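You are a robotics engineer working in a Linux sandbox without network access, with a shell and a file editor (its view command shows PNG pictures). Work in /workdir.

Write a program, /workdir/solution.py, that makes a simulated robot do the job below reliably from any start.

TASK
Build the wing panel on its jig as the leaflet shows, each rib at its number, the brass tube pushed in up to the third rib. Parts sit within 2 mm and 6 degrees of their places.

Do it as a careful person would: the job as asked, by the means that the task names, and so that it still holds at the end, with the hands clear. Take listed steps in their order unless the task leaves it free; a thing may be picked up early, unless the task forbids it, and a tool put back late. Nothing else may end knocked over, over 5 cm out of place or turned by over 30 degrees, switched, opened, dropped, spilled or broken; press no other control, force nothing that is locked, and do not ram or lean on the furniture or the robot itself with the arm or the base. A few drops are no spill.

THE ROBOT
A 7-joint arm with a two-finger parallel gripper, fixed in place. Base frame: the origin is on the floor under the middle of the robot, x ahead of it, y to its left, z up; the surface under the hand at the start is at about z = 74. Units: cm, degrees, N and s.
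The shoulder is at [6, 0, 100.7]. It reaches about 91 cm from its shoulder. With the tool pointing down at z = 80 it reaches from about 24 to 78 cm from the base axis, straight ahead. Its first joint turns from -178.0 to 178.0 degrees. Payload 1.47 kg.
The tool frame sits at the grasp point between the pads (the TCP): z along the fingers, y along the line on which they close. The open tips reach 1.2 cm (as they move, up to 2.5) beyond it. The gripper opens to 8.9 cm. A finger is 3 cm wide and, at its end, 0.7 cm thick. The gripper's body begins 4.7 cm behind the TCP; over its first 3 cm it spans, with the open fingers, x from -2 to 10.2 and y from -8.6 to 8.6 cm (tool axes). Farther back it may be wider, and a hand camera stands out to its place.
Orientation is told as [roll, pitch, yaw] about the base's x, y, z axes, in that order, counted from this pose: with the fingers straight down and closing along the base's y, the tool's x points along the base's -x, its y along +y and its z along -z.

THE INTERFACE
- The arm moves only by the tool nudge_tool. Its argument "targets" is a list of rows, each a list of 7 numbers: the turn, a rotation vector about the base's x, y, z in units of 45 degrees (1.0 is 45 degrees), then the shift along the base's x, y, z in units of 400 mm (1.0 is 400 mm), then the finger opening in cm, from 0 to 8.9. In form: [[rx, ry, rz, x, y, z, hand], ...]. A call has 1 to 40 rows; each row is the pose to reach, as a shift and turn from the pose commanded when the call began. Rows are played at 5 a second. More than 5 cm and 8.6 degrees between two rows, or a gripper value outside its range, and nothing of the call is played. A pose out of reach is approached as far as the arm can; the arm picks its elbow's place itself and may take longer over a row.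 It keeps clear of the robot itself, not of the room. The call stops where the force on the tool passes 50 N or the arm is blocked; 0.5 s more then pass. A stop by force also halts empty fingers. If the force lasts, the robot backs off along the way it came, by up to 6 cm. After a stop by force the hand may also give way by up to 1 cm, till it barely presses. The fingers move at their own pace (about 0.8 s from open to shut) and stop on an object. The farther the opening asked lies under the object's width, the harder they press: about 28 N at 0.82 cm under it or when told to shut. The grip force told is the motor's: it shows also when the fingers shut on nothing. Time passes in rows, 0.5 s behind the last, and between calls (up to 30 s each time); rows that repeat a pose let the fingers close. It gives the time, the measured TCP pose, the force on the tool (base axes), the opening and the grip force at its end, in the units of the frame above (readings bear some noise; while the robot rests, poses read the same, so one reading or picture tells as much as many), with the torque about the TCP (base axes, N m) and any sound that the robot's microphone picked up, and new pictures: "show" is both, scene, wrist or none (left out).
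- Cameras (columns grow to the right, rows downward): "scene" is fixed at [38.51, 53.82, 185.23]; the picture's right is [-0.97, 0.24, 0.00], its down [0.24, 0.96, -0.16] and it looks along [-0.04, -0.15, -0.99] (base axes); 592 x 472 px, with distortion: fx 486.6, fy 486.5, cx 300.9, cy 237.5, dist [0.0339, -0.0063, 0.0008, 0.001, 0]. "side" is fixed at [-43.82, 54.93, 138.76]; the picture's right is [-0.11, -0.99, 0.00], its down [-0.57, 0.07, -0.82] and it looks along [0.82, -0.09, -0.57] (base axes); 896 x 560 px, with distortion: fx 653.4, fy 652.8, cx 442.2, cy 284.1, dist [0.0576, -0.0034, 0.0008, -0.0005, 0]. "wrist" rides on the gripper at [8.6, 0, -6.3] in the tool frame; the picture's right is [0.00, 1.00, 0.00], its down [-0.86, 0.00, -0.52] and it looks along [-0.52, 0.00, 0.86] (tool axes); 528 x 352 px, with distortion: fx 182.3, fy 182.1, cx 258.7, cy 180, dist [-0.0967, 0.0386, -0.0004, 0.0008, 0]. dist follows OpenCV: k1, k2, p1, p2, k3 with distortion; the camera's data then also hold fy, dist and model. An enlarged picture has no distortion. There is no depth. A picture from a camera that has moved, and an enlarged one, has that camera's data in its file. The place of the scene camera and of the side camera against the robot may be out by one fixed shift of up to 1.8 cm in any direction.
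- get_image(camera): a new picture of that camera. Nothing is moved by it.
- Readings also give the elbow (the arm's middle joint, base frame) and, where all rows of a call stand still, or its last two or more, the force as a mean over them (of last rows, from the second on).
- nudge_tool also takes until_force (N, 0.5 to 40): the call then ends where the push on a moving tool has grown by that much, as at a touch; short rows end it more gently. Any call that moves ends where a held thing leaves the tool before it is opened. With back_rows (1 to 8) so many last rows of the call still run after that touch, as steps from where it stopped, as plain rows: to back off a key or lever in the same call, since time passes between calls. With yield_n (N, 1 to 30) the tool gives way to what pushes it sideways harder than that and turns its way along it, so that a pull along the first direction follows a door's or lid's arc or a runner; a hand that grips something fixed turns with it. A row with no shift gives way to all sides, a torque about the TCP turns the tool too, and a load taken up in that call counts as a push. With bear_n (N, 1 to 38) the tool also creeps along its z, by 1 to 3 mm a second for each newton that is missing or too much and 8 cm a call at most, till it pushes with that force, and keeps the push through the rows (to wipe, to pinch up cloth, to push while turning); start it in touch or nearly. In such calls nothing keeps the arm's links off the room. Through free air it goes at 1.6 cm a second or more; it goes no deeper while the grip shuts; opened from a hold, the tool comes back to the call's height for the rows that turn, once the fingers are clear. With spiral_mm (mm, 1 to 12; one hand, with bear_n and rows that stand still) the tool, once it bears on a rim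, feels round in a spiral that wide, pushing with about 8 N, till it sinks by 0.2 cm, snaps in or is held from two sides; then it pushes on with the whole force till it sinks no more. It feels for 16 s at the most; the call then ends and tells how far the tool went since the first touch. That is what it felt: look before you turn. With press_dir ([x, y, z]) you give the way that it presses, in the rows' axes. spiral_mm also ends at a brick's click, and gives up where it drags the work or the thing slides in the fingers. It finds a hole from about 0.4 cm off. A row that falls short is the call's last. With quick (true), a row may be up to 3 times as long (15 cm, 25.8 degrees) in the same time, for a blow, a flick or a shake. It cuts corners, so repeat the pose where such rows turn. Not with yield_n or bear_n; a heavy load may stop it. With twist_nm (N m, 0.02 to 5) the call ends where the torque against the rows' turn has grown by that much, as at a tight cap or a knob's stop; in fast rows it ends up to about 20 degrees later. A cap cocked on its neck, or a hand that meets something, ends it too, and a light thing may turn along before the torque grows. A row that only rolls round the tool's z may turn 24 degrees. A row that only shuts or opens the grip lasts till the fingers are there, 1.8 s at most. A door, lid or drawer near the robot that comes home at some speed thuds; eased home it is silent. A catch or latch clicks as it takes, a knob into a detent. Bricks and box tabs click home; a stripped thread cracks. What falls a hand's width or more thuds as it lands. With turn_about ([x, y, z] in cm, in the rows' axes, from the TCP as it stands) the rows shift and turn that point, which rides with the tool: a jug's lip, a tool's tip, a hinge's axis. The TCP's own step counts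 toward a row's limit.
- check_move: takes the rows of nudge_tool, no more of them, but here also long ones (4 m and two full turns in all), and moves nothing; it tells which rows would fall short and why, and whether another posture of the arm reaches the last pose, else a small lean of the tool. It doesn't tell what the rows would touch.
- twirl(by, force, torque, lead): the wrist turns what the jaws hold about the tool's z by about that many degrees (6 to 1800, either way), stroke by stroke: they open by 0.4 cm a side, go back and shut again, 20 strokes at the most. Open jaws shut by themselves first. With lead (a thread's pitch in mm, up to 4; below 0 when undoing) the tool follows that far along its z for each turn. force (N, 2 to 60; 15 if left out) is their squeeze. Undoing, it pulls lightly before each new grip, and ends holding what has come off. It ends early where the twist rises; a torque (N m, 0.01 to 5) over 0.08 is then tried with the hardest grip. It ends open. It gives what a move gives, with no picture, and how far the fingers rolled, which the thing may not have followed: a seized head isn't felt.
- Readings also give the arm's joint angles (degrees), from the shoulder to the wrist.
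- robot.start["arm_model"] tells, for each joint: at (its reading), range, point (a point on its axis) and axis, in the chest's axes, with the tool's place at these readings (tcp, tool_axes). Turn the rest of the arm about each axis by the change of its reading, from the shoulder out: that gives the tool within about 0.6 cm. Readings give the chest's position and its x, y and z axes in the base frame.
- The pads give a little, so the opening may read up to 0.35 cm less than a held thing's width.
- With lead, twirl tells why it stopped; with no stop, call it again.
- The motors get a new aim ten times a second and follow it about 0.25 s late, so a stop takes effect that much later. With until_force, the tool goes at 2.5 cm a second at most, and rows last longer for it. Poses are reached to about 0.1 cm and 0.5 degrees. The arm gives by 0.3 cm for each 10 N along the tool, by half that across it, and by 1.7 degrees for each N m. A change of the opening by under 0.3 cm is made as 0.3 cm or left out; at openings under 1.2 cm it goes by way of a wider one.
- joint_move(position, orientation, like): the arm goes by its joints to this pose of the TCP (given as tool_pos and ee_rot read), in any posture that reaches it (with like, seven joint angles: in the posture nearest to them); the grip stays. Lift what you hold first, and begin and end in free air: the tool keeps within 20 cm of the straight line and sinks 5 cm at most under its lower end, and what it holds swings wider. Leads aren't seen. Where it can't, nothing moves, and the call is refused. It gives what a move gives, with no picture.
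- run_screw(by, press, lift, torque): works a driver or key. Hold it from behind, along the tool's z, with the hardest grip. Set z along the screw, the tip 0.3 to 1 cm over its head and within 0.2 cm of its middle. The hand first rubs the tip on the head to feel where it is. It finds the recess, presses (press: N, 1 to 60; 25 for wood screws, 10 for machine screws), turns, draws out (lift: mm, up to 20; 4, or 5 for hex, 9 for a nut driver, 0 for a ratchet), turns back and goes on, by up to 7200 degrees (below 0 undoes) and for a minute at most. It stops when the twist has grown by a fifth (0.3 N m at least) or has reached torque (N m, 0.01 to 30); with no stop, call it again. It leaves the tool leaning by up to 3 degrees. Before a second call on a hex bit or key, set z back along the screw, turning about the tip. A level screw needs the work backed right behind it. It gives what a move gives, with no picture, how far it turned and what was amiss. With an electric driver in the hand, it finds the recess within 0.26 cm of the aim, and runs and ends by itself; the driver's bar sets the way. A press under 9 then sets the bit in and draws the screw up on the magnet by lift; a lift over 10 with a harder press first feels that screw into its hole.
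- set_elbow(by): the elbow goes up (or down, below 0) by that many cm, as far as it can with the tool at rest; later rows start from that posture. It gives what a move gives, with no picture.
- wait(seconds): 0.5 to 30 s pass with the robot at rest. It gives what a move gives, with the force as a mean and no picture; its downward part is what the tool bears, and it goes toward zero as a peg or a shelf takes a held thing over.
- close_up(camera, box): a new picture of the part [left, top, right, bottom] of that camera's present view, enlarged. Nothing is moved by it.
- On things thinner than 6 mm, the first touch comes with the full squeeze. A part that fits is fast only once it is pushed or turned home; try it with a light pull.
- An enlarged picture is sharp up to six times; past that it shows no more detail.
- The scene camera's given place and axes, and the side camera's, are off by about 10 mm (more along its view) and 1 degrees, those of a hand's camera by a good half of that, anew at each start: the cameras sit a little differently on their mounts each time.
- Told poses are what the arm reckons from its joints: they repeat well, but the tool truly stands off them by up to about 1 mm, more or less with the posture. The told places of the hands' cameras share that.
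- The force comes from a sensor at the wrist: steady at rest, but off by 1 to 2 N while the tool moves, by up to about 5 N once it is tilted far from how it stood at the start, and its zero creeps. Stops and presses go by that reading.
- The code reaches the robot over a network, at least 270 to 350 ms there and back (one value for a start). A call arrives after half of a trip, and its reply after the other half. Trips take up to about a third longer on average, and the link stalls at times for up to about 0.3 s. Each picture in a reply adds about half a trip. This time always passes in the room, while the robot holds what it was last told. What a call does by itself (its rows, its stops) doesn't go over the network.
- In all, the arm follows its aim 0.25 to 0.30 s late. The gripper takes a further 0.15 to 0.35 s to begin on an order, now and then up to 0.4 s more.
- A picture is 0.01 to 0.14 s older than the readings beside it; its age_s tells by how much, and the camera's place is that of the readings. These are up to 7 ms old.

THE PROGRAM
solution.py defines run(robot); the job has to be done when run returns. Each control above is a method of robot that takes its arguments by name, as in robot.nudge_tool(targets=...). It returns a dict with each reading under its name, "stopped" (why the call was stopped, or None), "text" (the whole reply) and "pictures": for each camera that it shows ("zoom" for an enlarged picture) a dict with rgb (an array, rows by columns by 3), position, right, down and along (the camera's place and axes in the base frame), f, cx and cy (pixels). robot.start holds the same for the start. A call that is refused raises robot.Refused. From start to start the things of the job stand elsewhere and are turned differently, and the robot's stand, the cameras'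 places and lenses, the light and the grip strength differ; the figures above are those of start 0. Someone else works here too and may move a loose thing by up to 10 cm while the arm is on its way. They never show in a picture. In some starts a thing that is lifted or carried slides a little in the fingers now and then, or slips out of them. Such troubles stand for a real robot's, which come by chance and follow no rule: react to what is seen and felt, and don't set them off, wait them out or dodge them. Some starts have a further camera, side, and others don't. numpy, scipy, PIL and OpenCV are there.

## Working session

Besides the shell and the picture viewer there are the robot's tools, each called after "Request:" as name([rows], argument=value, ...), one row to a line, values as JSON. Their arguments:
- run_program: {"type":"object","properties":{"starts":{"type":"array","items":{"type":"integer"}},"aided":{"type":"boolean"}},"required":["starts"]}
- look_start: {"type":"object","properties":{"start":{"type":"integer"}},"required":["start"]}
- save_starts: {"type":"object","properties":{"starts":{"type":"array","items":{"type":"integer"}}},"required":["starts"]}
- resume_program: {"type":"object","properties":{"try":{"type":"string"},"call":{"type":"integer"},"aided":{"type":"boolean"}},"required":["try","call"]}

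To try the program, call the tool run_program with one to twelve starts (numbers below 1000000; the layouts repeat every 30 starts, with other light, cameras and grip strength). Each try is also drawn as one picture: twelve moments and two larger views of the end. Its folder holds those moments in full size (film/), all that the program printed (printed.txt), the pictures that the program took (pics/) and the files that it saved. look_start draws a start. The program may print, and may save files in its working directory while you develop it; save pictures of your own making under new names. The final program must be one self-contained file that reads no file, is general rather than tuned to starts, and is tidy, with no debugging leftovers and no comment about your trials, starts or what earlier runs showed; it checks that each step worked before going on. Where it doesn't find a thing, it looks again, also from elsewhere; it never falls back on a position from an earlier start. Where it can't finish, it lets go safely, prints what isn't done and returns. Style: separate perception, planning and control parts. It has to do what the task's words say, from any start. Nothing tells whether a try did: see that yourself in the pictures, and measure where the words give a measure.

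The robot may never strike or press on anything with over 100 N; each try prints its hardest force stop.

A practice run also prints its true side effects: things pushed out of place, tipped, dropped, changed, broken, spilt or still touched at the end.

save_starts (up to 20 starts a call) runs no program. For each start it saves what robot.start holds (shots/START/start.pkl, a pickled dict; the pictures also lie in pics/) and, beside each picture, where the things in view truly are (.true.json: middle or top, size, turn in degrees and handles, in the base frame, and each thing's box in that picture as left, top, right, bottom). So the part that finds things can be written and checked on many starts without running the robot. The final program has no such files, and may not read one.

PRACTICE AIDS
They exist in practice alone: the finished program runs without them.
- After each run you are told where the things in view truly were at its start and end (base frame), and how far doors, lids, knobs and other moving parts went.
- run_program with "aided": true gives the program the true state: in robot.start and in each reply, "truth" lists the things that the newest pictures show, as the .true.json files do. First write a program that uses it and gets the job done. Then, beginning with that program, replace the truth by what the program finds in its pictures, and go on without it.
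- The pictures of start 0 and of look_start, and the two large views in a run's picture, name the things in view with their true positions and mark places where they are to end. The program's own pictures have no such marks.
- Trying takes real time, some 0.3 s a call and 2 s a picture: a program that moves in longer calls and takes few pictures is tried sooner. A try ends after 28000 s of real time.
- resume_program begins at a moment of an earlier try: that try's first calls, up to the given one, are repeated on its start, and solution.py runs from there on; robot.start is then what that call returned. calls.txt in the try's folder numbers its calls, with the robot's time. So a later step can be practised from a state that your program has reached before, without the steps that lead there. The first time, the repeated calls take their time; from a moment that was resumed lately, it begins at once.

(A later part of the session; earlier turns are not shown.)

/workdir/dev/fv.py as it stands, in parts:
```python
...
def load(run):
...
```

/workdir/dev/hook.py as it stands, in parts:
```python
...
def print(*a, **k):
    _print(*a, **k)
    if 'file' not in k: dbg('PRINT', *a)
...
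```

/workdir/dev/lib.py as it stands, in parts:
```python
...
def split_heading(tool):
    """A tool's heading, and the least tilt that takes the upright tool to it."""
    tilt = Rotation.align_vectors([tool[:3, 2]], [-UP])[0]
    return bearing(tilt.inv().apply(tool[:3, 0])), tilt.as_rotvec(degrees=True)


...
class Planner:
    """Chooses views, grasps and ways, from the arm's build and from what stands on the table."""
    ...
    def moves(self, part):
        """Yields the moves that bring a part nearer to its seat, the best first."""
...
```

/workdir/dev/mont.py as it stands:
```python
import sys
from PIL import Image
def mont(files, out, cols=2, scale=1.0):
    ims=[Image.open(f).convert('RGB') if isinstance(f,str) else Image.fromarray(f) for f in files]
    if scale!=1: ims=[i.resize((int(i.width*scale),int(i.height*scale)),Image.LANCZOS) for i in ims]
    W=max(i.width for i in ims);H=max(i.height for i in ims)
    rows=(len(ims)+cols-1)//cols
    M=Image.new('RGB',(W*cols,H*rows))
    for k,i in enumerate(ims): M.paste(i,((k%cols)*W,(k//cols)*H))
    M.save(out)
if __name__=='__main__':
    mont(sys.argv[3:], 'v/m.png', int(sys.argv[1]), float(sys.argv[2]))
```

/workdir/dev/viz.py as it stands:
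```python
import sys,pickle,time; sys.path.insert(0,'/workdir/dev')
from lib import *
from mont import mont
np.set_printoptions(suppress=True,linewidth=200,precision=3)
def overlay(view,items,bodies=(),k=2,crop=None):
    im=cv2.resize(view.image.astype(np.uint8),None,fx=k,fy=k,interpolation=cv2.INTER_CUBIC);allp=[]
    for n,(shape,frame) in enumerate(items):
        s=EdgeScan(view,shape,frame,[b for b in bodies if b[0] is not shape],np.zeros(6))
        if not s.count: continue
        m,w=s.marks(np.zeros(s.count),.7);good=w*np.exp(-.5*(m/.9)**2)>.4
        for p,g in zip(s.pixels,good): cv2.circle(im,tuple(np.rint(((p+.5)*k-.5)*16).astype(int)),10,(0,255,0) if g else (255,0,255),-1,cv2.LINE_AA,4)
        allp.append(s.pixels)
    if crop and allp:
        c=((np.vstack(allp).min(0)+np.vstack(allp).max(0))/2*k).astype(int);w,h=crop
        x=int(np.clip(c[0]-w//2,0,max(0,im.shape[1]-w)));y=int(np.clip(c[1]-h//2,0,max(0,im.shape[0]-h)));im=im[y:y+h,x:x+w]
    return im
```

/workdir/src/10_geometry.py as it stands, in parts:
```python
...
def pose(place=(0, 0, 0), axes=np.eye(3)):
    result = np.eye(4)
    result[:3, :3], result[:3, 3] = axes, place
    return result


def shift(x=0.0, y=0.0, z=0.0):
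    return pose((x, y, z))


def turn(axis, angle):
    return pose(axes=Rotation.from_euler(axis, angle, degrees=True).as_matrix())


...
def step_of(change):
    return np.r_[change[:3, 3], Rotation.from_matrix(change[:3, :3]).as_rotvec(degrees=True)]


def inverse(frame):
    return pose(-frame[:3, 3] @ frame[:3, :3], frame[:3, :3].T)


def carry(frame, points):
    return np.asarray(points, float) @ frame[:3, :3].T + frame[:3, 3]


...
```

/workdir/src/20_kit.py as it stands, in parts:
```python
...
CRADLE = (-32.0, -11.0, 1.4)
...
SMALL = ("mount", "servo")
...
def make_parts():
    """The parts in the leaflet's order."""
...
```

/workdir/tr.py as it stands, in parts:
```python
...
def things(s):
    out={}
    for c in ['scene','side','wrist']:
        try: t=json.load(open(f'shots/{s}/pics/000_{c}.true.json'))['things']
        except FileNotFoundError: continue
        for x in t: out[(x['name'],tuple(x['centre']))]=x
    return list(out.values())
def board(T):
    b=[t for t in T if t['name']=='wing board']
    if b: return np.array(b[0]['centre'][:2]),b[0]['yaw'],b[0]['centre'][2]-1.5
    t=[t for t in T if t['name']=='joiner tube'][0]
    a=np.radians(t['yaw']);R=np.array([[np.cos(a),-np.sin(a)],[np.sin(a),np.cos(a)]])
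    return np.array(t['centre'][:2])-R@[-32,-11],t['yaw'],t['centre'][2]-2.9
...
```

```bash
        for heading, lean, extra in itertools.product(headings, (*leans, 15, 30, 42), (0, 4)):
            axes = hand(heading, lean)
            tool = self.aloft(shift(*(target - carry(axes @ mount, (0, 0, distance + extra)))) @ axes, 8.9)
            if self.reaches(tool) and clearance(gripper_bodies(tool, 4), [(KEEP_OUT, np.eye(4))]) > 0.5:
                return tool
        return None

    def room(self, part, tool, opening):
        """The gap that the gripper keeps to everything but the part, on its way to the pose."""
        others, least = surroundings(self.parts, part), 0.5
        for distance in (0, 0.7, 1.5, 3):
            if least > 0:
                least = clearance(gripper_bodies(drawn_back(tool, distance), opening), others, least)
        return least

    def widest_opening(self, part, tool, width, spare):
        """The opening that leaves most room on both sides of the fingers, and that room."""
        room, opening = max((min(extra / 2, self.room(part, tool, width + extra)), width + extra) for extra in spare)
        return opening, room

    def unplaced(self, without):
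        return [part for part in self.parts if part is not without and part.pose is not None and not part.done]

    def is_pinned(self, part):
        """Whether another loose part lies over this one."""
        others = [(other.shape, other.pose) for other in self.unplaced(part)]
        return clearance([(part.shape, raised(part.pose, height)) for height in np.arange(0.5, 3, 0.4)], others) < 0.03

    def vacant(self, part, targets):
        others = [(other.shape, other.pose) for other in self.unplaced(part)]
        return [target for target in targets if clearance([(part.shape, target)], others) > 0.8]

    def transfers(self, part, grasps, targets, least, seating=False):
        """Yields the moves that leave the fingers at least that much room at both ends."""
        if self.is_pinned(part):
            return
        for grasp in sorted(grasps, key=lambda grasp: grasp.cost):
            tool = part.pose @ grasp.grip
            if not (self.reaches(tool) and self.reaches(raised(tool, 6)) and self.room(part, tool, grasp.width) > least):
                continue
            opening, room = self.widest_opening(part, tool, grasp.width, (1.3, 0.9, 0.6, 0.4))
            for target in targets if room > least else ():
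                tool = target @ grasp.grip
                if self.reaches(tool) and self.reaches(raised(tool, 6)) and self.room(part, tool, grasp.width + 0.5) > least / 2:
                    yield Move(part, grasp, opening, target, seating)
                    break

    def clearings(self, part):
        """Yields moves that take rods on the rack away from over or beside a part."""
        def leeway(rod, frame):
            return clearance([(rod.shape, frame)], [(part.shape, part.pose)], 2.2)

        for rod in self.unplaced(part):
            if rod.kind in RODS and leeway(rod, rod.pose) < 1.8:
                lines = sorted([rod.pose[1, 3], *np.arange(-15.8, -5.2, 0.7)], key=lambda y: abs(y - rod.pose[1, 3]))
                spots = [shift(x, y, RACK_TOP + rod.shape.most[2]) for y in lines for x in (-4.2, 4.2)]
                spots = [spot for spot in self.vacant(rod, spots) if leeway(rod, spot) > leeway(rod, rod.pose) + 0.4]
                spots.sort(key=lambda spot: -round(leeway(rod, spot), 1))
                yield from self.transfers(rod, seating_grasps(rod), spots, 0.1)

    def rightings(self, part, least):
        """Yields moves that give a small part a quarter turn toward upright, if it lies ready for that."""
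        axes = turning_axes(part)
        if nearest_roll(part.pose) != 0 and gap(pose(axes=part.pose[:3, :3]), axes)[1] < 25:
            spots = [laid(part, turn("y", -90) @ axes, x, y) for x, y in PARKING]
            targets = [raised(spot, TURNING_DROP) for spot in self.vacant(part, spots)]
            yield from self.transfers(part, [turning_grasp(part)], targets, least)

    def moves(self, part):
        """Yields the moves that bring a part nearer to its seat, the best first."""
        seat = shift(x=-TUBE_STUB) @ part.seat if part.kind == "tube" else part.seat
        for least in (0.22, 0.07):
            yield from self.transfers(part, seating_grasps(part), [seat], least, seating=True)
            if part.kind in SMALL:
                yield from self.rightings(part, 0.05)
            yield from self.clearings(part)
            elsewhere = [rest for rest in self.vacant(part, rests(part)) if displacement(part, rest, part.pose) > 1]
            yield from self.transfers(part, handling_grasps(part), elsewhere, least)

    def way_out(self, part, hold):
        """A place where a held part can be laid down with the grip that it is in, or None."""
        for rest in self.vacant(part, rests(part)):
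            tool = rest @ inverse(hold)
            if self.reaches(tool) and self.room(part, tool, 2 * part.shape.most[1] + 0.5) > 0:
                return rest
        return None


EOF
python3 - <<'EOF'
p='/workdir/src/60_control.py'; s=open(p).read()
a=s.index('    def _play'); b=s.index('    def follow')
s=s[:a]+'''    def _rows(self, goals):
        spins = Rotation.from_matrix([goal[:3, :3] @ self._aim[:3, :3].T for goal in goals]).as_rotvec(degrees=True)
        return [[float(value) for value in (*spin / 45, *(goal[:3, 3] - self._aim[:3, 3]) / 40, self.opening)]
                for spin, goal in zip(spins, goals)]

    def _play(self, goals, **options):
        """Plays one row for each pose. Tells whether they ran to their end."""
        try:
            reply = self.robot.nudge_tool(targets=self._rows(goals), **options)
        except self.robot.Refused as refusal:
            raise Trouble(f"the robot refused a move: {refusal}") from None
        self._read(reply)
        short = any(key.startswith("out of reach") for key in reply)
        if short or reply["stopped"] or "stopped" in reply["text"]:
            self._aim = self._measured
            if "left the tool" in reply["text"]:
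                raise Slip("it slipped out of the fingers")
            if short:
                raise Trouble("the arm does not reach there")
            return False
        self._aim = goals[-1]
        return True

    def can_follow(self, poses):
        chosen = np.unique(np.linspace(0, len(poses) - 1, 40).round().astype(int))
        try:
            reply = self.robot.check_move(targets=self._rows([self.board @ poses[k] for k in chosen]))
        except self.robot.Refused:
            return False
        return "would fall short" not in reply["text"]

'''+s[b:]
s=s.rstrip('\n')+'''


class Pilot:
    """Takes the hand, and what it holds, from place to place."""

    def __init__(self, robot, parts):
        model = robot.start["arm_model"]
        self.arm = Arm(robot)
        self.eye = Eye(robot, self.arm)
        self.planner = Planner(model, parts)
        self._shoulder = np.array(robot.start["chest position"]) + model["point"][1]
        self.held = None        # the part in the fingers
        self.hold = None        # its pose in the tool's frame

    def set_board(self, board):
        self.arm.board = board
        self.planner.shoulder = carry(inverse(board), self._shoulder)

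    def _way(self, goal):
        arm = self.arm
        twist = wrap(self.planner.twist(arm.aim) + arm.wrist_angle) - arm.wrist_angle
        return self.planner.way(arm.aim, twist, goal, min(arm.width, 2.0), self.held and (self.held.shape, self.hold))

    def travel(self, goal):
        """Goes up, across and down to above the goal, or to the goal if that is high enough."""
        poses = self._way(goal)
        if poses[0][2, 3] > self.arm.aim[2, 3] + 0.3:
            self.arm.follow(poses[:1], 1.5, rest=0)
        self.arm.follow(poses, 3.0 if self.held else 4.5)

    def can_do(self, move):
        """Asks the robot whether the arm gets through the whole of a move."""
        grip = move.grasp.grip
        there, goal = move.part.pose @ grip, move.target @ grip
        onward = self.planner.way(there, self.planner.twist(there), goal, move.grasp.width, (move.part.shape, inverse(grip)))
        return self.arm.can_follow([*self._way(there), there, *onward, goal])

    def look_from(self, target, headings, distance, leans=(0,)):
        """Brings the camera to look at the target. Tells whether that could be done."""
        tool = self.planner.viewpoint(self.eye.mount, np.array(target, float), headings, distance, leans)
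        if tool is None:
            return False
        try:
            self.travel(tool)
        except Trouble:
            return False
        return True

    def jig_offset(self):
        """The jig's pose as the arm's readings have it from here."""
        view = self.eye.wide()
        bodies = [(part.shape, part.pose) for part in self.planner.parts if part.pose is not None]
        if self.held:
            bodies.append((self.held.shape, view.tool @ self.hold))
        fit = fit_shape([view], JIG, np.eye(4), (0.08, 0.08, 0.03, 0.04, 0.04, 0.15), bodies)
        return fit.pose if fit.match > 0.4 else np.eye(4)

    def near_views(self, part, frame):
        """Enlarged pictures of a part at or under the fingers."""
        points = carry(frame, part.shape.points[::5])
        if part.kind in SMALL:
            return [self.eye.close(points)]
        ahead = carry(inverse(self.arm.tool), points)[:, 0]
        groups = [points[ahead > 1.5], points[ahead < (0 if part.kind == "rib" else 1.5)]]
        return [self.eye.close(group, 0.5) for group in groups if len(group)]


'''
open(p,'w').write(s)
EOF
rm src/70_job.py
cat > src/70_scout.py <<'EOF'
# ======================================================================================
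# Looking about
# ======================================================================================

GOOD_MATCH = 0.45
SEARCH_SPOTS = [((24, 0), 90), ((43, 0), 90), ((0, 2), 90), ((-22, 0), 90), ((-38, 0), 135),
                ((22, -6), 180), ((44, 0), 10), ((2, 2), 180), ((-24, 0), 180)]


class Scout:
    """Finds the jig and the parts, and measures the parts where they sit."""

    def __init__(self, robot, pilot, parts):
        self.robot, self.pilot, self.parts = robot, pilot, parts
        self.arm, self.eye = pilot.arm, pilot.eye

    def of_kind(self, *kinds):
        return [part for part in self.parts if part.kind in kinds]

    # ---------------------------------------------------------------- the jig

    def sight_jig(self):
        """Brings the camera over the jig and corrects the board's pose by what it sees."""
        views = [View(picture) for picture in self.robot.start["pictures"].values()]
        for distance in (30, 38, 34):
            self.pilot.set_board(find_board(views))
            self.pilot.look_from((0, 4, JIG_TOP), (90,), distance)
            view = self.eye.wide()
            fit = find_jig(view, np.eye(4))
            if fit.match > GOOD_MATCH:
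                self.pilot.set_board(self.arm.board @ shift(*fit.pose[:3, 3]) @ turn("z", bearing(fit.pose[:3, 0])))
                return
            view.camera = view.told
            views = [view, View(self.robot.get_image(camera="scene")["pictures"]["scene"])]
        raise Trouble("the jig was not found")

    def calibrate(self):
        """Finds the board's exact pose and how the camera sits on the hand."""
        arm = self.arm
        arm.set_fingers(0)
        sightings = []
        for x, heading, lean in ((0, 180, 0), (6, 135, 0), (0, 90, 15), (-6, 45, 0), (0, 0, 0), (0, 90, 0)):
            if self.pilot.look_from((x, 6.5, JIG_TOP), (heading,), 21, (lean,)):
                view = self.eye.wide()
                fit = find_jig(view, np.eye(4))
                if fit.match > GOOD_MATCH:
                    sightings.append((view, fit.pose))
        if len(sightings) < 4:
            raise Trouble("the jig was not seen clearly enough")
        above = shift(0, 7, JIG_TOP + finger_reach(0) + 2) @ hand(90)
        self.pilot.travel(above)
        arm.follow([above], 0.5, guard=4)
        if arm.follow([raised(above, -4)], 0.12, guard=3):
            raise Trouble("the jig's top was not felt")
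        level = arm.tool[2, 3] - finger_reach(0) - JIG_TOP
        self.eye.mount, correction = calibrate(sightings, self.eye.mount, level)
        self.pilot.set_board(arm.board @ correction)

    # ---------------------------------------------------------------- the parts, where they are kept

    def survey_ribs(self, headings=(180, 160)):
        sightings = {}
        for stands in np.reshape(STANDS, (-1, 2)):
            if self.pilot.look_from((stands.mean(), 6, 1.8), headings, 19, (-10, 0)):
                view = self.eye.close([(x, y, z) for x in stands for y in (-3, 15) for z in (0.6, 3)], 0.5)
                sightings.update({x: [view] for x in stands})
        for rib, frame in name_ribs(sightings, self.of_kind("rib")).items():
            if not rib.done:
                rib.pose = frame

    def survey_rods(self):
        self.pilot.look_from((0, -11, RACK_TOP), (90,), 21, (20,))
        wide = self.eye.wide()
        ends = [self.eye.close([(x * side, y, 1.5) for x in (11, 19.5) for y in (-16, -5)], 0.5) for side in (-1, 1)]
        for kind, guess in reversed(scan_rack(wide)):
            part = next((part for part in self.of_kind(kind) if part.pose is None), None)
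            if part:
                fit = fit_shape(ends, part.shape, guess, (0.4, 0.15, 0.04, 0, 0.1, 0.7), FURNITURE)
                if fit.match > 0.35:
                    part.pose = fit.pose

    def survey_tube(self):
        tube, = self.of_kind("tube")
        self.pilot.look_from(CRADLE, (90, 45), 17)
        view = self.eye.close(CRADLE + tube.shape.corners, 1.5)
        fit = fit_shape([view], tube.shape, shift(*CRADLE), (0.6, 0.1, 0.04, 0, 0.2, 0.5), FURNITURE)
        if fit.match > GOOD_MATCH:
            tube.pose = fit.pose

    def survey(self):
        self.survey_rods()
        self.survey_tube()
        self.survey_ribs()
        self.search(self.of_kind(*SMALL), SEARCH_SPOTS[:2])

    # ---------------------------------------------------------------- the parts, anywhere

    def examine(self, blob, part):
        """Looks at a blob from two sides, and gives the part its pose if that is what lies there."""
        views = []
        for headings in ((90, 135, 45, 180), (180, 0, 215)):
            if self.pilot.look_from(blob.place, headings, 17):
                views.append(self.eye.close(blob.place, max(3.6, blob.length / 2 + 1)))
        for leaning in (False, True) if views else ():
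            fit = best_pose(views, part.shape, resting_poses(part, blob, leaning), surroundings(self.parts, part), 1.8)
            if fit.match > 0.52:
                part.pose = nearest_twin(part, fit.pose)
                return

    def search(self, parts, spots):
        """Looks for the parts from over one spot after another."""
        for (x, y), heading in spots:
            missing = [part for part in parts if part.pose is None]
            if not missing or not self.pilot.look_from((x, y, 0), (heading,), 32, (20,)):
                continue
            region = (x - 16, x + 16, -18.5, 21)
            view = self.eye.close([(x, y, 0) for x in region[:2] for y in region[2:]])
            blobs = sorted(foreign_blobs(view, surroundings(self.parts), region), key=lambda blob: -blob.area)
            for part in missing:
                for blob in [blob for blob in blobs if may_be(blob, part)][:3]:
                    if part.pose is None:
                        self.examine(blob, part)

    def find(self, part):
        spots = SEARCH_SPOTS
        if part.trace is not None:
            x = float(np.clip(part.trace[0], -38, 43))
            spots = [((x, 0), 90 if x > -25 else 135), ((x, 0), 180), *sorted(spots, key=lambda spot: abs(spot[0][0] - x))]
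        self.search([part], spots)
        if part.pose is None:
            raise Trouble("it was not found")

    # ---------------------------------------------------------------- the parts on the jig

    def inspect(self, parts):
        """Measures parts against the jig, each from two directions, and notes whether they are seated."""
        points = np.vstack([carry(part.seat, part.shape.points) for part in parts])
        low, high = points[:, 0].min(), points[:, 0].max()
        stations = np.linspace(low + 4.5, high - 4.5, 2 + (len(parts) > 1)) if high - low > 15 else [(low + high) / 2]
        views = []
        for k, x in enumerate(stations):
            near = points[np.abs(points[:, 0] - x) < 7.5]
            for lean in (0, 42)[::-1 if k % 2 else 1]:
                if self.pilot.look_from((near.min(axis=0) + near.max(axis=0)) / 2, (135, 90), 18, (lean,)):
                    view = self.eye.close(near)
                    view.camera = inverse(self.pilot.jig_offset()) @ view.camera
                    views.append(view)
        for part in parts:
            spread = np.r_[0.2, 0.2, 0.2, np.minimum(3, 12 / lever_arms(part.shape))]
            spread[3] *= part.kind in (*SMALL, "rib")
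            bodies = surroundings(self.parts, part)
            fit = fit_shape(views, part.shape, part.seat, spread, bodies)
            if fit.match < 0.6:
                fit = max(fit, fit_shape(views, part.shape, part.seat, 3 * spread, bodies), key=lambda fit: fit.match)
            part.pose, part.trace = fit.pose if fit.match > 0.4 else None, part.seat[:3, 3]
            part.done = is_seated(part)


EOF
cat > src/80_job.py <<'EOF'
# ======================================================================================
# Handling
# ======================================================================================

# How far a part may have shifted in the fingers, in its own axes.
PLAY_IN_FINGERS = {"rib": (0.04, 0.3, 0.25, 3, 0.3, 0.3), "spar": (0.25, 0.04, 0.15, 0.3, 1.5, 0.3),
                   "stringer": (0.25, 0.04, 0.15, 0.3, 1.5, 0.3), "tube": (0.2, 0.04, 0.15, 0, 2, 0.3),
                   "mount": (0.25, 0.04, 0.2, 0.5, 5, 0.5), "servo": (0.25, 0.04, 0.2, 0.5, 5, 0.5)}

# From how far a part is brought slowly to its seat.
RUN_UP = {"rib": 1.2, "mount": 2.2, "servo": 1.9, "spar": 1.3, "stringer": 1.3, "tube": 2 * RIB_PITCH + 0.9 - TUBE_STUB}

# Where a seat is felt for, across the way in.
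PROBES = [(0, 0), (0, 0.13), (0, -0.13), (0.13, 0), (-0.13, 0), (0.12, 0.2), (-0.12, -0.2), (0.12, -0.2), (-0.12, 0.2),
          (0, 0.32), (0, -0.32), (0.28, 0), (-0.28, 0)]


class Fitter:
    """Picks parts up and sets them down."""

    def __init__(self, pilot, parts):
        self.pilot, self.parts = pilot, parts
        self.arm, self.planner = pilot.arm, pilot.planner

    def pick(self, move):
        arm, pilot, part, grasp = self.arm, self.pilot, move.part, move.grasp
        pilot.travel(part.pose @ grasp.grip)
        arm.set_fingers(max(move.opening, 2.5))
        spread = (0.2, 0.2, 0.1, 2, 2, 3) if part.kind in SMALL else (0.15, 0.15, 0.04, 0.2, 0.2, 0.3)
        views = pilot.near_views(part, part.pose)
        fit = fit_shape(views, part.shape, part.pose, spread, surroundings(self.parts, part))
        part.trace = part.pose[:3, 3]
        if fit.match < 0.4:
            part.pose = None
            raise Trouble("it is no longer where it was")
        part.pose = fit.pose
        tool = part.pose @ grasp.grip
        arm.set_fingers(move.opening)
        arm.follow([raised(drawn_back(tool, 3.2), max(0.0, arm.aim[2, 3] - tool[2, 3] - 3.2))], 2.0, rest=0)
        arm.settle(drawn_back(tool, 3.2))
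        if not arm.follow([tool], 0.35, guard=4):
            arm.follow([drawn_back(arm.aim, 3.2)], 1.0)
            raise Trouble("the fingers met something")
        arm.set_fingers(max(0.0, grasp.width - 1.5))
        if abs(arm.width - grasp.width) > 0.25:
            arm.set_fingers(move.opening)
            arm.follow([drawn_back(arm.aim, 3.2)], 1.0)
            part.pose = None
            raise Trouble("the fingers missed it")
        pilot.held, pilot.hold = part, inverse(arm.tool) @ part.pose
        pilot.hold[1, 3] = inverse(grasp.grip)[1, 3]
        part.pose = None
        arm.follow([raised(arm.aim, 1.2)], 0.4, rest=0)

    def measure_hold(self):
        """Measures how the held part sits in the fingers. A small change is as likely to be the
        picture's error as a slide, so it counts half."""
        pilot, part = self.pilot, self.pilot.held
        if self.arm.width < self.arm.opening + 0.12:
            raise Slip("the fingers are empty")
        views = pilot.near_views(part, self.arm.tool @ pilot.hold)
        guess, play = views[0].tool @ pilot.hold, np.array(PLAY_IN_FINGERS[part.kind])
        near, far = (fit_shape(views, part.shape, guess, scale * play) for scale in (1, 2.5))
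        fit = far if far.match > near.match + 0.06 else near
        if fit.match > 0.3:
            small = displacement(part, guess, fit.pose) < (0.5 if part.kind in RODS else 0.25)
            pilot.hold = inverse(views[0].tool) @ blend(guess, fit.pose, 0.5 if small else 1.0)

    def let_go(self):
        pilot, part = self.pilot, self.pilot.held
        opening, _ = self.planner.widest_opening(part, self.arm.tool, self.arm.width, (1.0, 0.7, 0.45))
        part.pose, pilot.held = nearest_twin(part, self.arm.tool @ pilot.hold), None
        self.arm.set_fingers(opening)

    def feel_into(self, target, on_jig):
        """Brings the held part to the target by feel, trying beside it where it doesn't go in.
        Tells whether it got there."""
        arm, pilot, part = self.arm, self.pilot, self.pilot.held
        threading = on_jig and part.kind == "tube"
        axes = turn("y", -90)[:3, :3] if threading else np.eye(3)       # the third axis leads back out
        distance = RUN_UP[part.kind] if on_jig else 1.5
        pilot.travel(shift(*axes @ (0, 0, distance)) @ target @ inverse(pilot.hold))
        if threading:
            arm.follow([shift(*axes @ (0, 0, distance + 1)) @ target @ inverse(pilot.hold)], 1.5)
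        place = pilot.jig_offset() @ target if on_jig else target
        for probe in PROBES[:3] if part.kind in RODS else PROBES:
            self.measure_hold()
            goal = shift(*axes @ (*probe, 0)) @ place @ inverse(pilot.hold)
            if self.planner.room(part, goal, arm.width) < -0.1 - 0.3 * (not on_jig):
                return False
            arm.settle(shift(*axes @ (0, 0, distance)) @ goal)
            arm.follow([shift(*axes @ (0, 0, 0 if threading else -0.6)) @ goal], 0.15, guard=4 if threading else 6)
            short = (arm.tool[:3, 3] - goal[:3, 3]) @ axes[:, 2]
            if short < 0.25 or (part.kind in RODS and self.rock_in(goal)):
                return True
            distance = short + 0.6
            arm.follow([shift(*axes @ (0, 0, 0.6)) @ arm.aim], 0.3)
        return False

    def rock_in(self, goal):
        """Eases a rod that binds in its notches down by small moves to either side."""
        for side in (0.06, -0.06, 0.12, -0.12):
            self.arm.follow([shift(y=side, z=self.arm.tool[2, 3] - goal[2, 3] + 0.05) @ goal], 0.1, rest=0)
            self.arm.follow([shift(y=side, z=-0.6) @ goal], 0.12, guard=8)
            if self.arm.tool[2, 3] - goal[2, 3] < 0.25:
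                return True
        return False

    def push_tube(self, tube):
        """Pushes the tube's end with the shut fingers until its other end meets W3."""
        arm = self.arm
        end = carry(tube.pose, (tube.shape.least[0], 0, 0))
        behind = pinch((end[0] - 2.3, tube.seat[1, 3], tube.seat[2, 3] - 0.5), hand(180), 0).grip
        arm.follow([raised(arm.aim, 1.3), raised(behind, 1.3)], 1.0)
        arm.set_fingers(0)
        home = shift(x=tube.seat[0, 3] - tube.pose[0, 3] + 0.75) @ behind
        if arm.follow([behind, shift(x=-0.4) @ home], 0.2, guard=4):
            arm.follow([shift(x=0.5) @ home], 0.06, guard=3)
        arm.follow([shift(x=-1) @ arm.aim], 0.5)

    def carry_out(self, move):
        self.pick(move)
        if not self.feel_into(move.target, move.seating) and move.part.kind not in RODS:
            raise Trouble("it did not go in")
        self.let_go()
        if move.seating and move.part.kind == "tube":
            self.push_tube(move.part)

    def unload(self):
        """Lays down what is in the fingers: on a proper rest if it can, else on the open mat."""
        pilot, part = self.pilot, self.pilot.held
        if part.kind == "tube" and self.arm.tool[2, 3] < SAFE_HEIGHT:
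            self.arm.follow([shift(x=station(0) - 1 - carry(self.arm.tool @ pilot.hold, part.shape.most)[0]) @ self.arm.aim], 0.5)
        rest = self.planner.way_out(part, pilot.hold)
        if rest is None or not self.feel_into(rest, False):
            axes = pose(axes=(self.arm.aim @ pilot.hold)[:3, :3])
            goal = laid(part, axes, *PARKING[0]) @ inverse(pilot.hold)
            pilot.travel(goal)
            self.arm.follow([raised(goal, TABLE_Z)], 0.25, guard=4)
        self.let_go()


# ======================================================================================
# The job
# ======================================================================================

TRIES_PER_PART = 12


class Job:
    def __init__(self, robot):
        self.parts = make_parts()
        self.pilot = Pilot(robot, self.parts)
        self.scout = Scout(robot, self.pilot, self.parts)
        self.fitter = Fitter(self.pilot, self.parts)

    def next_move(self, part, failures):
        """The best move that the arm can make; after failures, a later one."""
        moves = list(itertools.islice(filter(self.pilot.can_do, itertools.islice(self.pilot.planner.moves(part), 25)), failures + 1))
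        if not moves:
            part.trace, part.pose = part.pose[:3, 3], None
            raise Trouble("no way was found to take hold of it")
        return moves[failures % len(moves)]

    def empty_hand(self, trouble):
        """Gets ready to go on after a trouble."""
        pilot = self.pilot
        if pilot.held and not isinstance(trouble, Slip):
            try:
                self.fitter.unload()
            except Slip:
                pass
        if pilot.held:
            pilot.held.trace, pilot.held = carry(pilot.arm.tool @ pilot.hold, (0, 0, 0)), None

    def install(self, part):
        failures = 0
        for _ in range(TRIES_PER_PART):
            try:
                if part.pose is None:
                    self.scout.find(part)
                move = self.next_move(part, failures)
                self.fitter.carry_out(move)
                if move.seating:
                    self.scout.inspect([part])
                if part.done:
                    return
            except Trouble as trouble:
                print(f"{part.name}: {trouble}")
                failures = failures + 1 if part.pose is not None else 0
                self.empty_hand(trouble)
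        raise Trouble(f"the {part.name} could not be fitted")

    def build(self):
        self.scout.sight_jig()
        self.scout.calibrate()
        self.scout.survey()
        for _ in range(3):
            for part in self.parts:
                if not part.done:
                    self.install(part)
            self.scout.inspect(self.parts)
            if all(part.done for part in self.parts):
                return

    def stand_clear(self):
        if self.pilot.planner.shoulder is not None:
            self.pilot.travel(shift(10, -6, 22) @ hand(90))


def run(robot):
    job = Job(robot)
    for step in (job.build, job.stand_clear):
        try:
            step()
        except Trouble as trouble:
            print(f"Stopped: {trouble}.")
    undone = [part.name for part in job.parts if not part.done]
    print("Not in place: " + ", ".join(undone) if undone else "The wing panel is built.")
EOF
python3 - <<'EOF'
p='/workdir/src/35_find.py'; s=open(p).read()
s=s.replace('''def slope_maps(view, blur):''','''def may_be(blob, part):
    length = np.ptp(part.shape.corners, axis=0).max()
    return (blob.blue > 0.15) == (part.kind == "servo") and length / 4 < blob.length < length + 3 and blob.area > 1.2


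def slope_maps(view, blur):''')
open(p,'w').write(s)
p='/workdir/src/10_geometry.py'; s=open(p).read()
s=s.replace('''def clearance(bodies''','''def lever_arms(shape):
    """How far a shape reaches from each of its three axes."""
    squares = (shape.corners ** 2).max(axis=0)
    return np.sqrt(squares.sum() - squares)


def clearance(bodies''')
open(p,'w').write(s)
p='/workdir/src/50_plan.py'; s=open(p).read()
s=s.replace("def rests(part):","def rests(part, frame):").replace('''if nearest_roll(part.pose) == 0 else [turning_axes(part)]''','''if nearest_roll(frame) == 0 else [turning_axes(frame)]''')
s=s.replace('''def turning_axes(part):''','''def turning_axes(frame):''').replace('''    roll = nearest_roll(part.pose)
    return turn("z", -90''','''    roll = nearest_roll(frame)
    return turn("z", -90''').replace("turning_axes(part)","turning_axes(part.pose)")
s=s.replace("self.vacant(part, rests(part)) if","self.vacant(part, rests(part, part.pose)) if")
s=s.replace('''    def way_out(self, part, hold):
        """A place where a held part can be laid down with the grip that it is in, or None."""
        for rest in self.vacant(part, rests(part)):
            tool = rest @ inverse(hold)
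            if self.reaches(tool) and self.room(part, tool, 2 * part.shape.most[1] + 0.5) > 0:''','''    def way_out(self, part, frame, hold, width):
        """A place where a held part, now at that pose, can be laid down, or None."""
        for rest in self.vacant(part, rests(part, frame)):
            tool = rest @ inverse(hold)
            if self.reaches(tool) and self.room(part, tool, width + 0.5) > 0:''')
open(p,'w').write(s)
p='/workdir/src/80_job.py'; s=open(p).read()
s=s.replace("self.planner.way_out(part, pilot.hold)","self.planner.way_out(part, self.arm.tool @ pilot.hold, pilot.hold, self.arm.width)")
open(p,'w').write(s)
EOF
cat > dev/hook.py <<'EOF'

# ---------------- development harness (not part of the final program)
import pickle as _pk, os as _os, sys as _sys, time as _time
np.set_printoptions(suppress=True, linewidth=220, precision=2)
class Spy:
    def __init__(s, robot, n=0):
        s._r = robot; s.start = robot.start; s.Refused = robot.Refused; s.n = n; s.clock = 0; s.last = None; s.truth = None
    def __getattr__(s, name):
        f = getattr(s._r, name)
        def call(**kw):
            s.n += 1; r = f(**kw); s.clock = r.get('clock', s.clock)
            if 'tool_pos' in r: s.last = {k: v for k, v in r.items() if k != 'pictures'}
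            if r.get('truth'): s.truth = r['truth']
            for l in r['text'].split('\n'):
                if ('stopped' in l and 'as much as was asked' not in l) or 'sound' in l or 'heard' in l or ('reach' in l and 'every row' not in l) or 'fall short' in l: dbg('  !!', l[:200])
            return r
        return call
_log = open('debug.txt', 'w'); _spy = None; _fits = []
def dbg(*a): print(f'[{_spy.n if _spy else 0}]', *a, file=_log, flush=True)
_print = print
def print(*a, **k):
    _print(*a, **k)
    if 'file' not in k: dbg('PRINT', *a)
def _pv(v):
    if not hasattr(v, 'vid'):
        _pv.k = getattr(_pv, 'k', 0) + 1; v.vid = _pv.k
        _os.makedirs('views', exist_ok=True); cv2.imwrite(f'views/{v.vid}.png', v.image.astype(np.uint8), [cv2.IMWRITE_PNG_COMPRESSION, 1])
    d = {k: x for k, x in v.__dict__.items() if k not in ('image', 'screens')}
    d['screens'] = [(_sn(s), f) for s, f in v.screens]
    return d
_names = {}
def _sn(s):
    for k, x in globals().items():
        if x is s: return k
    return _names.get(id(s), '?')
_fit0 = fit_shape
def fit_shape(views, shape, guess, spread, bodies=(), search=True):
    f = _fit0(views, shape, guess, spread, bodies, search); fr = _sys._getframe(1); who = fr.f_code.co_name
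    if who == '<genexpr>': who = fr.f_back.f_code.co_name
    if who not in ('find_jig', 'name_ribs', 'best_pose', 'fit_apart', '<listcomp>', 'max'):
        _fits.append(dict(who=who, views=[_pv(v) for v in views], shape=_sn(shape), guess=guess, spread=spread, bodies=[(_sn(s), x) for s, x in bodies], pose=f.pose))
        dbg(f'  fit#{len(_fits)-1}', who, _sn(shape), 'd', step_of(inverse(guess) @ f.pose), 'm', round(f.match, 2), f.count)
    return f
_bp0 = best_pose
def best_pose(views, shape, guesses, bodies, *a):
    t = _time.process_time(); f = _bp0(views, shape, guesses, bodies, *a)
    _fits.append(dict(who='best', views=[_pv(v) for v in views], shape=_sn(shape), guess=f.pose, guesses=guesses, spread=None, bodies=[(_sn(s), x) for s, x in bodies], pose=f.pose))
    dbg(f'  fit#{len(_fits)-1} best', _sn(shape), step_of(f.pose), 'm', round(f.match, 2), f.count, 't', round(_time.process_time() - t, 1)); return f
_fb0 = foreign_blobs
def foreign_blobs(view, bodies, region):
    b = _fb0(view, bodies, region)
    _fits.append(dict(who='blobs', views=[_pv(view)], region=region, bodies=[(_sn(s), x) for s, x in bodies]))
    dbg(f'  fit#{len(_fits)-1} blobs', *[f'{x.place.round(1)} L{x.length:.1f} A{x.area:.1f} b{x.blue:.1f};' for x in b if x.area > 1.2]); return b
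_fo0 = Arm.follow
def _follow(s, poses, stride=4.0, guard=None, rest=1, **kw):
    r = _fo0(s, poses, stride, guard, rest, **kw)
    if (guard and not r) or np.abs(s.force).max() > 3: dbg('  move', 'ok' if r else 'TOUCH', 'at', s.tool[:3, 3], 'togo', poses[-1][:3, 3] - s.tool[:3, 3], 'f', s.force.round(1), 'w', s.width)
    return r
Arm.follow = _follow
_co0 = Fitter.carry_out
def _carry_out(s, m):
    t = m.part.pose @ m.grasp.grip
    dbg('MOVE', m.part.name, 'seat' if m.seating else f'to {step_of(m.target).round(1)}', 'from', step_of(m.part.pose).round(1), 'grip', m.grasp.grip[:3, 3].round(1), 'hd', round(split_heading(t)[0]), 'tilt', split_heading(t)[1].round(), 'op', round(m.opening, 1))
    return _co0(s, m)
Fitter.carry_out = _carry_out
_in0 = Job.install
def _install(s, part):
    checkpoint(s, str(s.parts.index(part))); dbg('==', part.name, 'clock', _spy.clock); _in0(s, part)
Job.install = _install
_eh0 = Job.empty_hand
def _empty(s, t):
    _eh0(s, t); checkpoint(s, f't{_spy.n}')
Job.empty_hand = _empty
_su0 = Scout.survey
def _survey(s):
    checkpoint(_job, 'cal'); _su0(s); show_state(_job)
Scout.survey = _survey
def checkpoint(job, tag):
    a = job.pilot.arm; p = job.pilot
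    _pk.dump(dict(n=_spy.n, start={k: v for k, v in _spy.start.items()} if tag == 'cal' or not _os.path.exists('cp_cal.pkl') else 'cp_cal', board=a.board, aim=a._aim, opening=a.opening, mount=p.eye.mount, last=_spy.last,
                  parts=[(x.pose, x.trace, x.done) for x in job.parts], held=job.parts.index(p.held) if p.held else None, hold=p.hold), open(f'cp_{tag}.pkl', 'wb'))
    _pk.dump(_fits, open('fits.pkl', 'wb'))
    with open('cps.txt', 'a') as f: f.write(f'{tag} {_spy.n}\n')
def make_job(robot, cp=None):
    global _spy, _job
    _spy = Spy(robot)
    if cp:
        d = _pk.load(open('/workdir/runs/' + cp + '.pkl', 'rb')); _spy.n = d['n']
        _spy.start = _pk.load(open('/workdir/runs/' + cp.split('/')[0] + '/cp_cal.pkl', 'rb'))['start'] if d['start'] == 'cp_cal' else d['start']
    job = _job = Job(_spy); p = job.pilot
    for x in job.parts: _names.setdefault(id(x.shape), x.name)
    if cp:
        p.set_board(d['board']); p.arm._aim = d['aim']; p.arm.opening = d['opening']; p.eye.mount = d['mount']
        p.arm._read(d['last']); _spy.last = d['last']
        for x, v in zip(job.parts, d['parts']): x.pose, x.trace, x.done = v
        if d['held'] is not None: p.held, p.hold = job.parts[d['held']], d['hold']
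    return job
def show_state(job):
    p = job.pilot
    dbg('board', step_of(p.arm.board), 'mount', step_of(inverse(p.eye.told_mount) @ p.eye.mount), 'shoulder', p.planner.shoulder)
    dbg('   ', *[f'{x.name}: {None if x.pose is None else step_of(x.pose).round(1)[:6 if x.kind in SMALL else 2]};' for x in job.parts])
def guarded(job, f):
    try: f()
    except Trouble as t: print('Stopped', t)
    finally: checkpoint(job, 'end')
    print('undone:', [x.name for x in job.parts if not x.done])
EOF
cat > dev/full.py <<'EOF'
def run(robot):
    job = make_job(robot)
    guarded(job, lambda: (job.build(), job.stand_clear()))
EOF
sed -i 's#v.image=np.load(f"{d}/views/{x\[.vid.\]}.npy").astype(np.float32)#v.image=cv2.imread(f"{d}/views/{x[chr(118)+chr(105)+chr(100)]}.png").astype(np.float32)#' dev/fv.py; grep -n "imread" dev/fv.py | cut -c1-80
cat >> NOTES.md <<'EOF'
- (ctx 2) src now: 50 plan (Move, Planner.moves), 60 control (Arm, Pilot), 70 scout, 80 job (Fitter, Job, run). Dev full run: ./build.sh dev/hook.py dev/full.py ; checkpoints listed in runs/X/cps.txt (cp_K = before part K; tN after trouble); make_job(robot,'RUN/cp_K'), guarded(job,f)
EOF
./build.sh dev/hook.py dev/full.py; python3 -c "
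import sys; sys.path.insert(0,'dev'); import lib"; df -h /workdir | tail -1; du -sh runs
```

```text
14:        v=View.__new__(View); v.__dict__.update(x); v.image=cv2.imread(f"{d}/
/dev/vda        252G  1.8G   80G   3% /
348M	runs
```

```bash
cd /workdir && cat > dev/plan_test.py <<'EOF'
import sys; sys.path.insert(0,'/workdir/dev'); sys.path.insert(0,'/workdir')
from viz import *
import tr
def setup(s):
    T=tr.things(s); c,yaw,z=tr.board(T); B=shift(*c,z+1.5)@turn('z',yaw); parts=make_parts()
    st=pickle.load(open(f'/workdir/shots/{s}/start.pkl','rb')); pl=Planner(st['arm_model'],parts)
    pl.shoulder=carry(inverse(B),np.array(st['chest position'])+st['arm_model']['point'][1])
    for p,x in zip(parts[1:9],(30.7,-30.7,-41.1,41.1,-25.5,35.9,-35.9,25.5)): p.pose=shift(x,2,.6)
    for k,y,z in ((0,-12.2,1.5),(13,-15.3,1.5),(11,-5.9,1.45),(12,-9.1,1.45)): parts[k].pose=shift(0,y,z)
    parts[14].pose=shift(*CRADLE)
    for k,n in ((9,'servo mount'),(10,'aileron servo')):
        t=[t for t in T if t['name']==n]
        if not t: parts[k].pose=shift(30,-10,1.4 if k==10 else .55); continue
        t=t[0]
        parts[k].pose=shift(*carry(inverse(B),t['centre']))@turn('z',t['yaw']-yaw)@turn('x' if t['tilt']>80 else 'y',t['tilt'])
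    return parts,pl
if __name__=='__main__':
  for s in sys.argv[1:]:
    parts,pl=setup(s); print('start',s,pl.shoulder.round(),[step_of(p.pose).round(1) for p in parts[9:11]]); out=[]
    for p in parts:
        for k in range(6):
            t=time.time(); m=next(pl.moves(p),None)
            if m is None: print('  NONE',p.name); break
            tool=m.part.pose@m.grasp.grip
            if not m.seating or p.kind in SMALL: print('  ',m.part.name,'seat' if m.seating else step_of(m.target).round(1),m.grasp.grip[:3,3].round(1),round(split_heading(tool)[0]),split_heading(tool)[1].round(),round(m.opening,1),round(time.time()-t,1))
            else: out.append(f"{m.grasp.cost:.1f}/{m.opening:.1f}")
            m.part.pose=m.target
            if m.seating: break
        p.pose=p.seat; p.done=True
    print('   ',*out)
EOF
time python3 dev/plan_test.py 0 1 2 3 4 5 6 7 8 9
```

```text
start 0 [ 10. -54.  25.] [array([  17.3,  -11.7,    0.5,   -0. ,   -0. , -162. ]), array([ 49.4,  -2.9,  -0.9,  74.5, -60.4, -60.4])]
   front stringer [-4.2 -9.1  1.4  0.   0.   0. ] [-0.  -0.   1.7] 180 [ 0. -0.  0.] 1.8 0.6
   servo mount seat [-0.  -0.   2.5] 18 [-0. -0.  0.] 2.6 0.1
   servo [ 33.  -10.    0.6  69.3  69.3  69.3] [-0.   2.4  0.1] 12 [-0. -0.  0.] 4.5 0.0
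   servo [ 33.  -10.    1.7   0.   -0.   90. ] [-0.   2.1  1.4] 180 [ 0. 62.  0.] 4.5 0.0
   servo seat [-0.  -0.   2.8] -90 [0. 0. 0.] 2.5 0.0
    -0.6/1.9 0.3/1.6 0.6/1.6 1.6/1.6 0.3/1.6 0.3/1.6 0.3/1.6 0.9/1.6 0.3/1.6 -0.2/1.8 -0.6/1.8 -0.2/1.9 0.0/1.9
start 1 [  5. -54.  25.] [array([16.2, -7. ,  0.5,  0. ,  0. ,  0. ]), array([ 47.3,  -3.7,  -0.1,  -0. ,  -0. , -95. ])]
   rear stringer [ -4.2 -10.9   1.4   0.    0.    0. ] [-0.  -0.   1.7] 180 [ 0. -0.  0.] 1.8 0.1
   front stringer [ -4.2 -13.    1.4   0.    0.    0. ] [-0.  -0.   1.7] 180 [ 0. -0.  0.] 1.1 0.3
   servo mount seat [-0.  -0.   2.5] 180 [ 0. -0.  0.] 3.3 0.1
   servo seat [-0.  -0.   2.8] 85 [-0. -0.  0.] 2.1 0.0
    -0.6/1.9 0.3/1.6 0.3/1.6 0.9/1.6 0.3/1.6 0.3/1.6 0.3/1.6 0.6/1.6 0.3/1.6 -0.2/1.4 -0.6/1.1 -0.2/1.9 0.0/1.9
start 2 [  5. -54.  25.] [array([  48.4,   10.6,   -1. ,   -0. ,   -0. , -127. ]), array([46.7, -2.5, -0.9, 76.5, 56.6, 56.6])]
   servo mount [ 33.  -10.    0.6   0.    0.    0. ] [ 1.1 -0.   2.8] 53 [ 20. -15.   0.] 2.9 0.1
   servo mount seat [-0.  -0.   2.5] 180 [ 0. -0.  0.] 3.3 0.1
   servo [ 33.  -10.    0.6  69.3  69.3  69.3] [-0.   2.4  0.9] 163 [ 0. -0.  0.] 3.8 0.1
   servo [ 33.  -10.    1.7   0.   -0.   90. ] [-0.   2.1  1.4] 180 [ 0. 62.  0.] 4.5 0.0
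   servo seat [-0.  -0.   2.8] -90 [0. 0. 0.] 2.5 0.0
    -0.6/1.9 0.3/1.6 0.3/1.6 0.9/1.6 0.3/1.6 0.3/1.6 0.3/1.6 0.6/1.6 0.3/1.6 -0.2/1.8 -0.6/1.8 -0.2/1.9 0.0/1.9
start 3 [ 10. -49.  25.] [array([33.2, 13.7,  0.5,  0. ,  0. , 91. ]), array([ 40. , -10.3,   1.4,   0. ,   0. , -25. ])]
   servo mount seat [-0.  -0.   2.5] -89 [-0.  0.  0.] 3.3 0.0
   servo seat [-0.  -0.   2.8] 155 [ 0. -0.  0.] 2.5 0.0
    -0.6/1.9 0.3/1.6 0.3/1.6 0.9/1.6 0.3/1.6 0.3/1.6 0.3/1.6 0.4/1.6 0.3/1.6 -0.2/1.8 -0.6/1.8 -0.2/1.9 0.0/1.9
start 4 [ 20. -44.  25.] [array([ 43. ,  -5.1,   0.5,   0. ,   0. , 176. ]), array([  31.8,   -9.6,    1.4,   -0. ,   -0. , -165. ])]
   servo mount seat [-0.  -0.   2.5] -4 [-0.  0.  0.] 3.3 0.1
   servo seat [-0.  -0.   2.8] 15 [-0. -0.  0.] 2.5 0.0
    -0.6/1.9 0.3/1.6 0.3/1.6 1.8/1.6 0.3/1.6 0.3/1.6 0.3/1.6 1.1/1.6 0.3/1.6 -0.2/1.8 -0.6/1.8 -0.2/1.9 0.0/1.9
start 5 [ 20. -44.  25.] [array([35.5, -6.9,  0.5,  0. ,  0. , 40. ]), array([44.9, -4.4,  1.4,  0. ,  0. , 36. ])]
   servo mount seat [-0.  -0.   2.5] -140 [0. 0. 0.] 3.3 0.1
   servo seat [-0.  -0.   2.8] -144 [0. 0. 0.] 2.5 0.0
    -0.6/1.9 0.3/1.6 0.3/1.6 1.8/1.6 0.3/1.6 0.3/1.6 0.3/1.6 1.1/1.6 0.3/1.6 -0.2/1.8 -0.6/1.8 -0.2/1.9 0.0/1.9
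start 6 [ 10. -49.  25.] [array([ 22.9, -11.3,   0.5,   0. ,   0. , 120. ]), array([23.1, 14.8,  1.4,  0. ,  0. , 29. ])]
   servo mount seat [-0.  -0.   2.5] -60 [-0.  0.  0.] 3.3 0.1
   servo seat [-0.  -0.   2.8] -151 [0. 0. 0.] 2.5 0.0
    -0.6/1.9 0.3/1.6 0.3/1.6 0.9/1.6 0.3/1.6 0.3/1.6 0.3/1.6 0.4/1.6 0.3/1.6 -0.2/1.8 -0.6/1.8 -0.2/1.9 0.0/1.9
start 7 [ 10. -49.  25.] [array([24.3, -8.9,  0.5,  0. ,  0. , 34. ]), array([ 22.3,   8.1,   1.4,   0. ,   0. , -77. ])]
   servo mount seat [-0.  -0.   2.5] -146 [0. 0. 0.] 3.3 0.1
   servo seat [-0.  -0.   2.8] 103 [ 0. -0.  0.] 2.5 0.0
    -0.6/1.9 0.3/1.6 0.3/1.6 0.9/1.6 0.3/1.6 0.3/1.6 0.3/1.6 0.4/1.6 0.3/1.6 -0.2/1.8 -0.6/1.8 -0.2/1.9 0.0/1.9
start 8 [ 10. -44.  25.] [array([ 32.6, -11.2,   0.5,   0. ,   0. , -17. ]), array([ 46.2, -11.3,  -0.1,   0. ,   0. , -68. ])]
   servo mount seat [-0.  -0.   2.5] 163 [ 0. -0.  0.] 3.3 0.1
   servo seat [-0.  -0.   2.8] 112 [ 0. -0.  0.] 2.5 0.4
    -0.6/1.9 0.3/1.6 0.3/1.6 0.4/1.6 0.3/1.6 0.3/1.6 0.3/1.6 0.3/1.6 0.3/1.6 -0.2/1.8 -0.6/1.8 -0.2/1.9 0.0/1.9
start 9 [ 21. -42.  25.] [array([ 45.9,   1.3,   0.1, -47.5,   3.3, 165.6]), array([ 44. ,  -8.9,   1.4,   0. ,   0. , 123. ])]
   servo mount [ 33.  -10.    0.6   0.    0.    0. ] [-1.3  0.   2.2] 172 [ -4. -32.   0.] 2.9 0.2
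   servo mount seat [-0.  -0.   2.5] 180 [ 0. -0.  0.] 3.3 0.1
   servo seat [-0.  -0.   2.8] -57 [-0.  0.  0.] 2.5 0.0
    -0.6/1.9 0.3/1.6 0.3/1.6 1.8/1.6 0.3/1.6 0.3/1.6 0.3/1.6 0.9/1.6 0.3/1.6 -0.2/1.8 -0.6/1.8 -0.2/1.9 0.0/1.9
real	0m11.237s
user	0m11.319s
sys	0m0.070s
```

Request:
run_program(starts=[0])

```text
start 0: the program ran to its end; ended at 1163 s after 559 calls; force stops 0; side effects: none; picture: runs/012_start0/film.png
truly, at the start (base frame, cm): panel rib middle [62.7, 27.8, 77.3], turned -45.0 degrees; panel rib middle [19.0, 70.9, 77.3], turned -45.0 degrees; panel rib middle [11.4, 78.0, 77.3], turned -45.0 degrees; panel rib middle [69.2, 19.6, 77.3], turned -45.0 degrees; panel rib middle [21.9, 66.4, 77.3], turned -45.0 degrees; panel rib middle [65.0, 22.8, 77.3], turned -45.0 degrees; panel rib middle [14.0, 73.3, 77.3], turned -45.0 degrees; panel rib middle [57.1, 29.6, 77.3], turned -45.0 degrees; spruce spar middle [26.0, 34.5, 77.0], turned -45.0 degrees; spruce spar middle [28.2, 36.7, 77.0], turned -45.0 degrees; carbon stringer middle [30.4, 38.9, 76.9], turned -45.0 degrees; carbon stringer middle [32.6, 41.1, 76.9], turned -45.0 degrees; servo mount middle [40.7, 24.8, 76.0], turned 153.0 degrees; aileron servo middle [69.7, 8.3, 74.6], turned -123.0 degrees; joiner tube middle [6.4, 60.1, 76.9], turned -45.0 degrees; wing board middle [36.8, 45.3, 75.5], turned -45.0 degrees
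truly, at the end (base frame, cm): panel rib middle [30.7, 61.6, 79.3], turned -45.0 degrees; panel rib middle [34.1, 58.6, 79.7], turned -46.0 degrees; panel rib middle [11.4, 78.0, 77.3], turned -45.0 degrees; panel rib middle [69.2, 19.6, 77.3], turned -45.0 degrees; panel rib middle [21.9, 66.4, 77.3], turned -45.0 degrees; panel rib middle [65.0, 22.8, 77.3], turned -45.0 degrees; panel rib middle [14.0, 73.3, 77.3], turned -45.0 degrees; panel rib middle [57.1, 29.6, 77.3], turned -45.0 degrees; spruce spar middle [26.0, 34.5, 77.0], turned -45.0 degrees; spruce spar middle [39.1, 47.6, 78.4], turned -45.0 degrees; carbon stringer middle [26.5, 41.0, 76.9], turned -45.0 degrees; carbon stringer middle [32.6, 41.1, 76.9], turned -45.0 degrees; servo mount middle [40.7, 24.8, 76.0], turned 153.0 degrees; aileron servo middle [69.7, 8.3, 74.6], turned -123.0 degrees; joiner tube middle [6.4, 60.1, 76.9], turned -45.0 degrees; wing board middle [36.8, 45.3, 75.5], turned -45.0 degrees
rib W2: it is no longer where it was
rib W2: it was not found
rib W2: it is no longer where it was
rib W2: no way was found to take hold of it
rib W2: it was not found
Stopped the rib W2 could not be fitted
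undone: ['rib W2', 'rib W3', 'rib W4', 'rib W5', 'rib W6', 'rib W7', 'rib W8', 'servo mount', 'servo', 'rear stringer', 'front stringer', 'upper spar', 'joiner tube']
```

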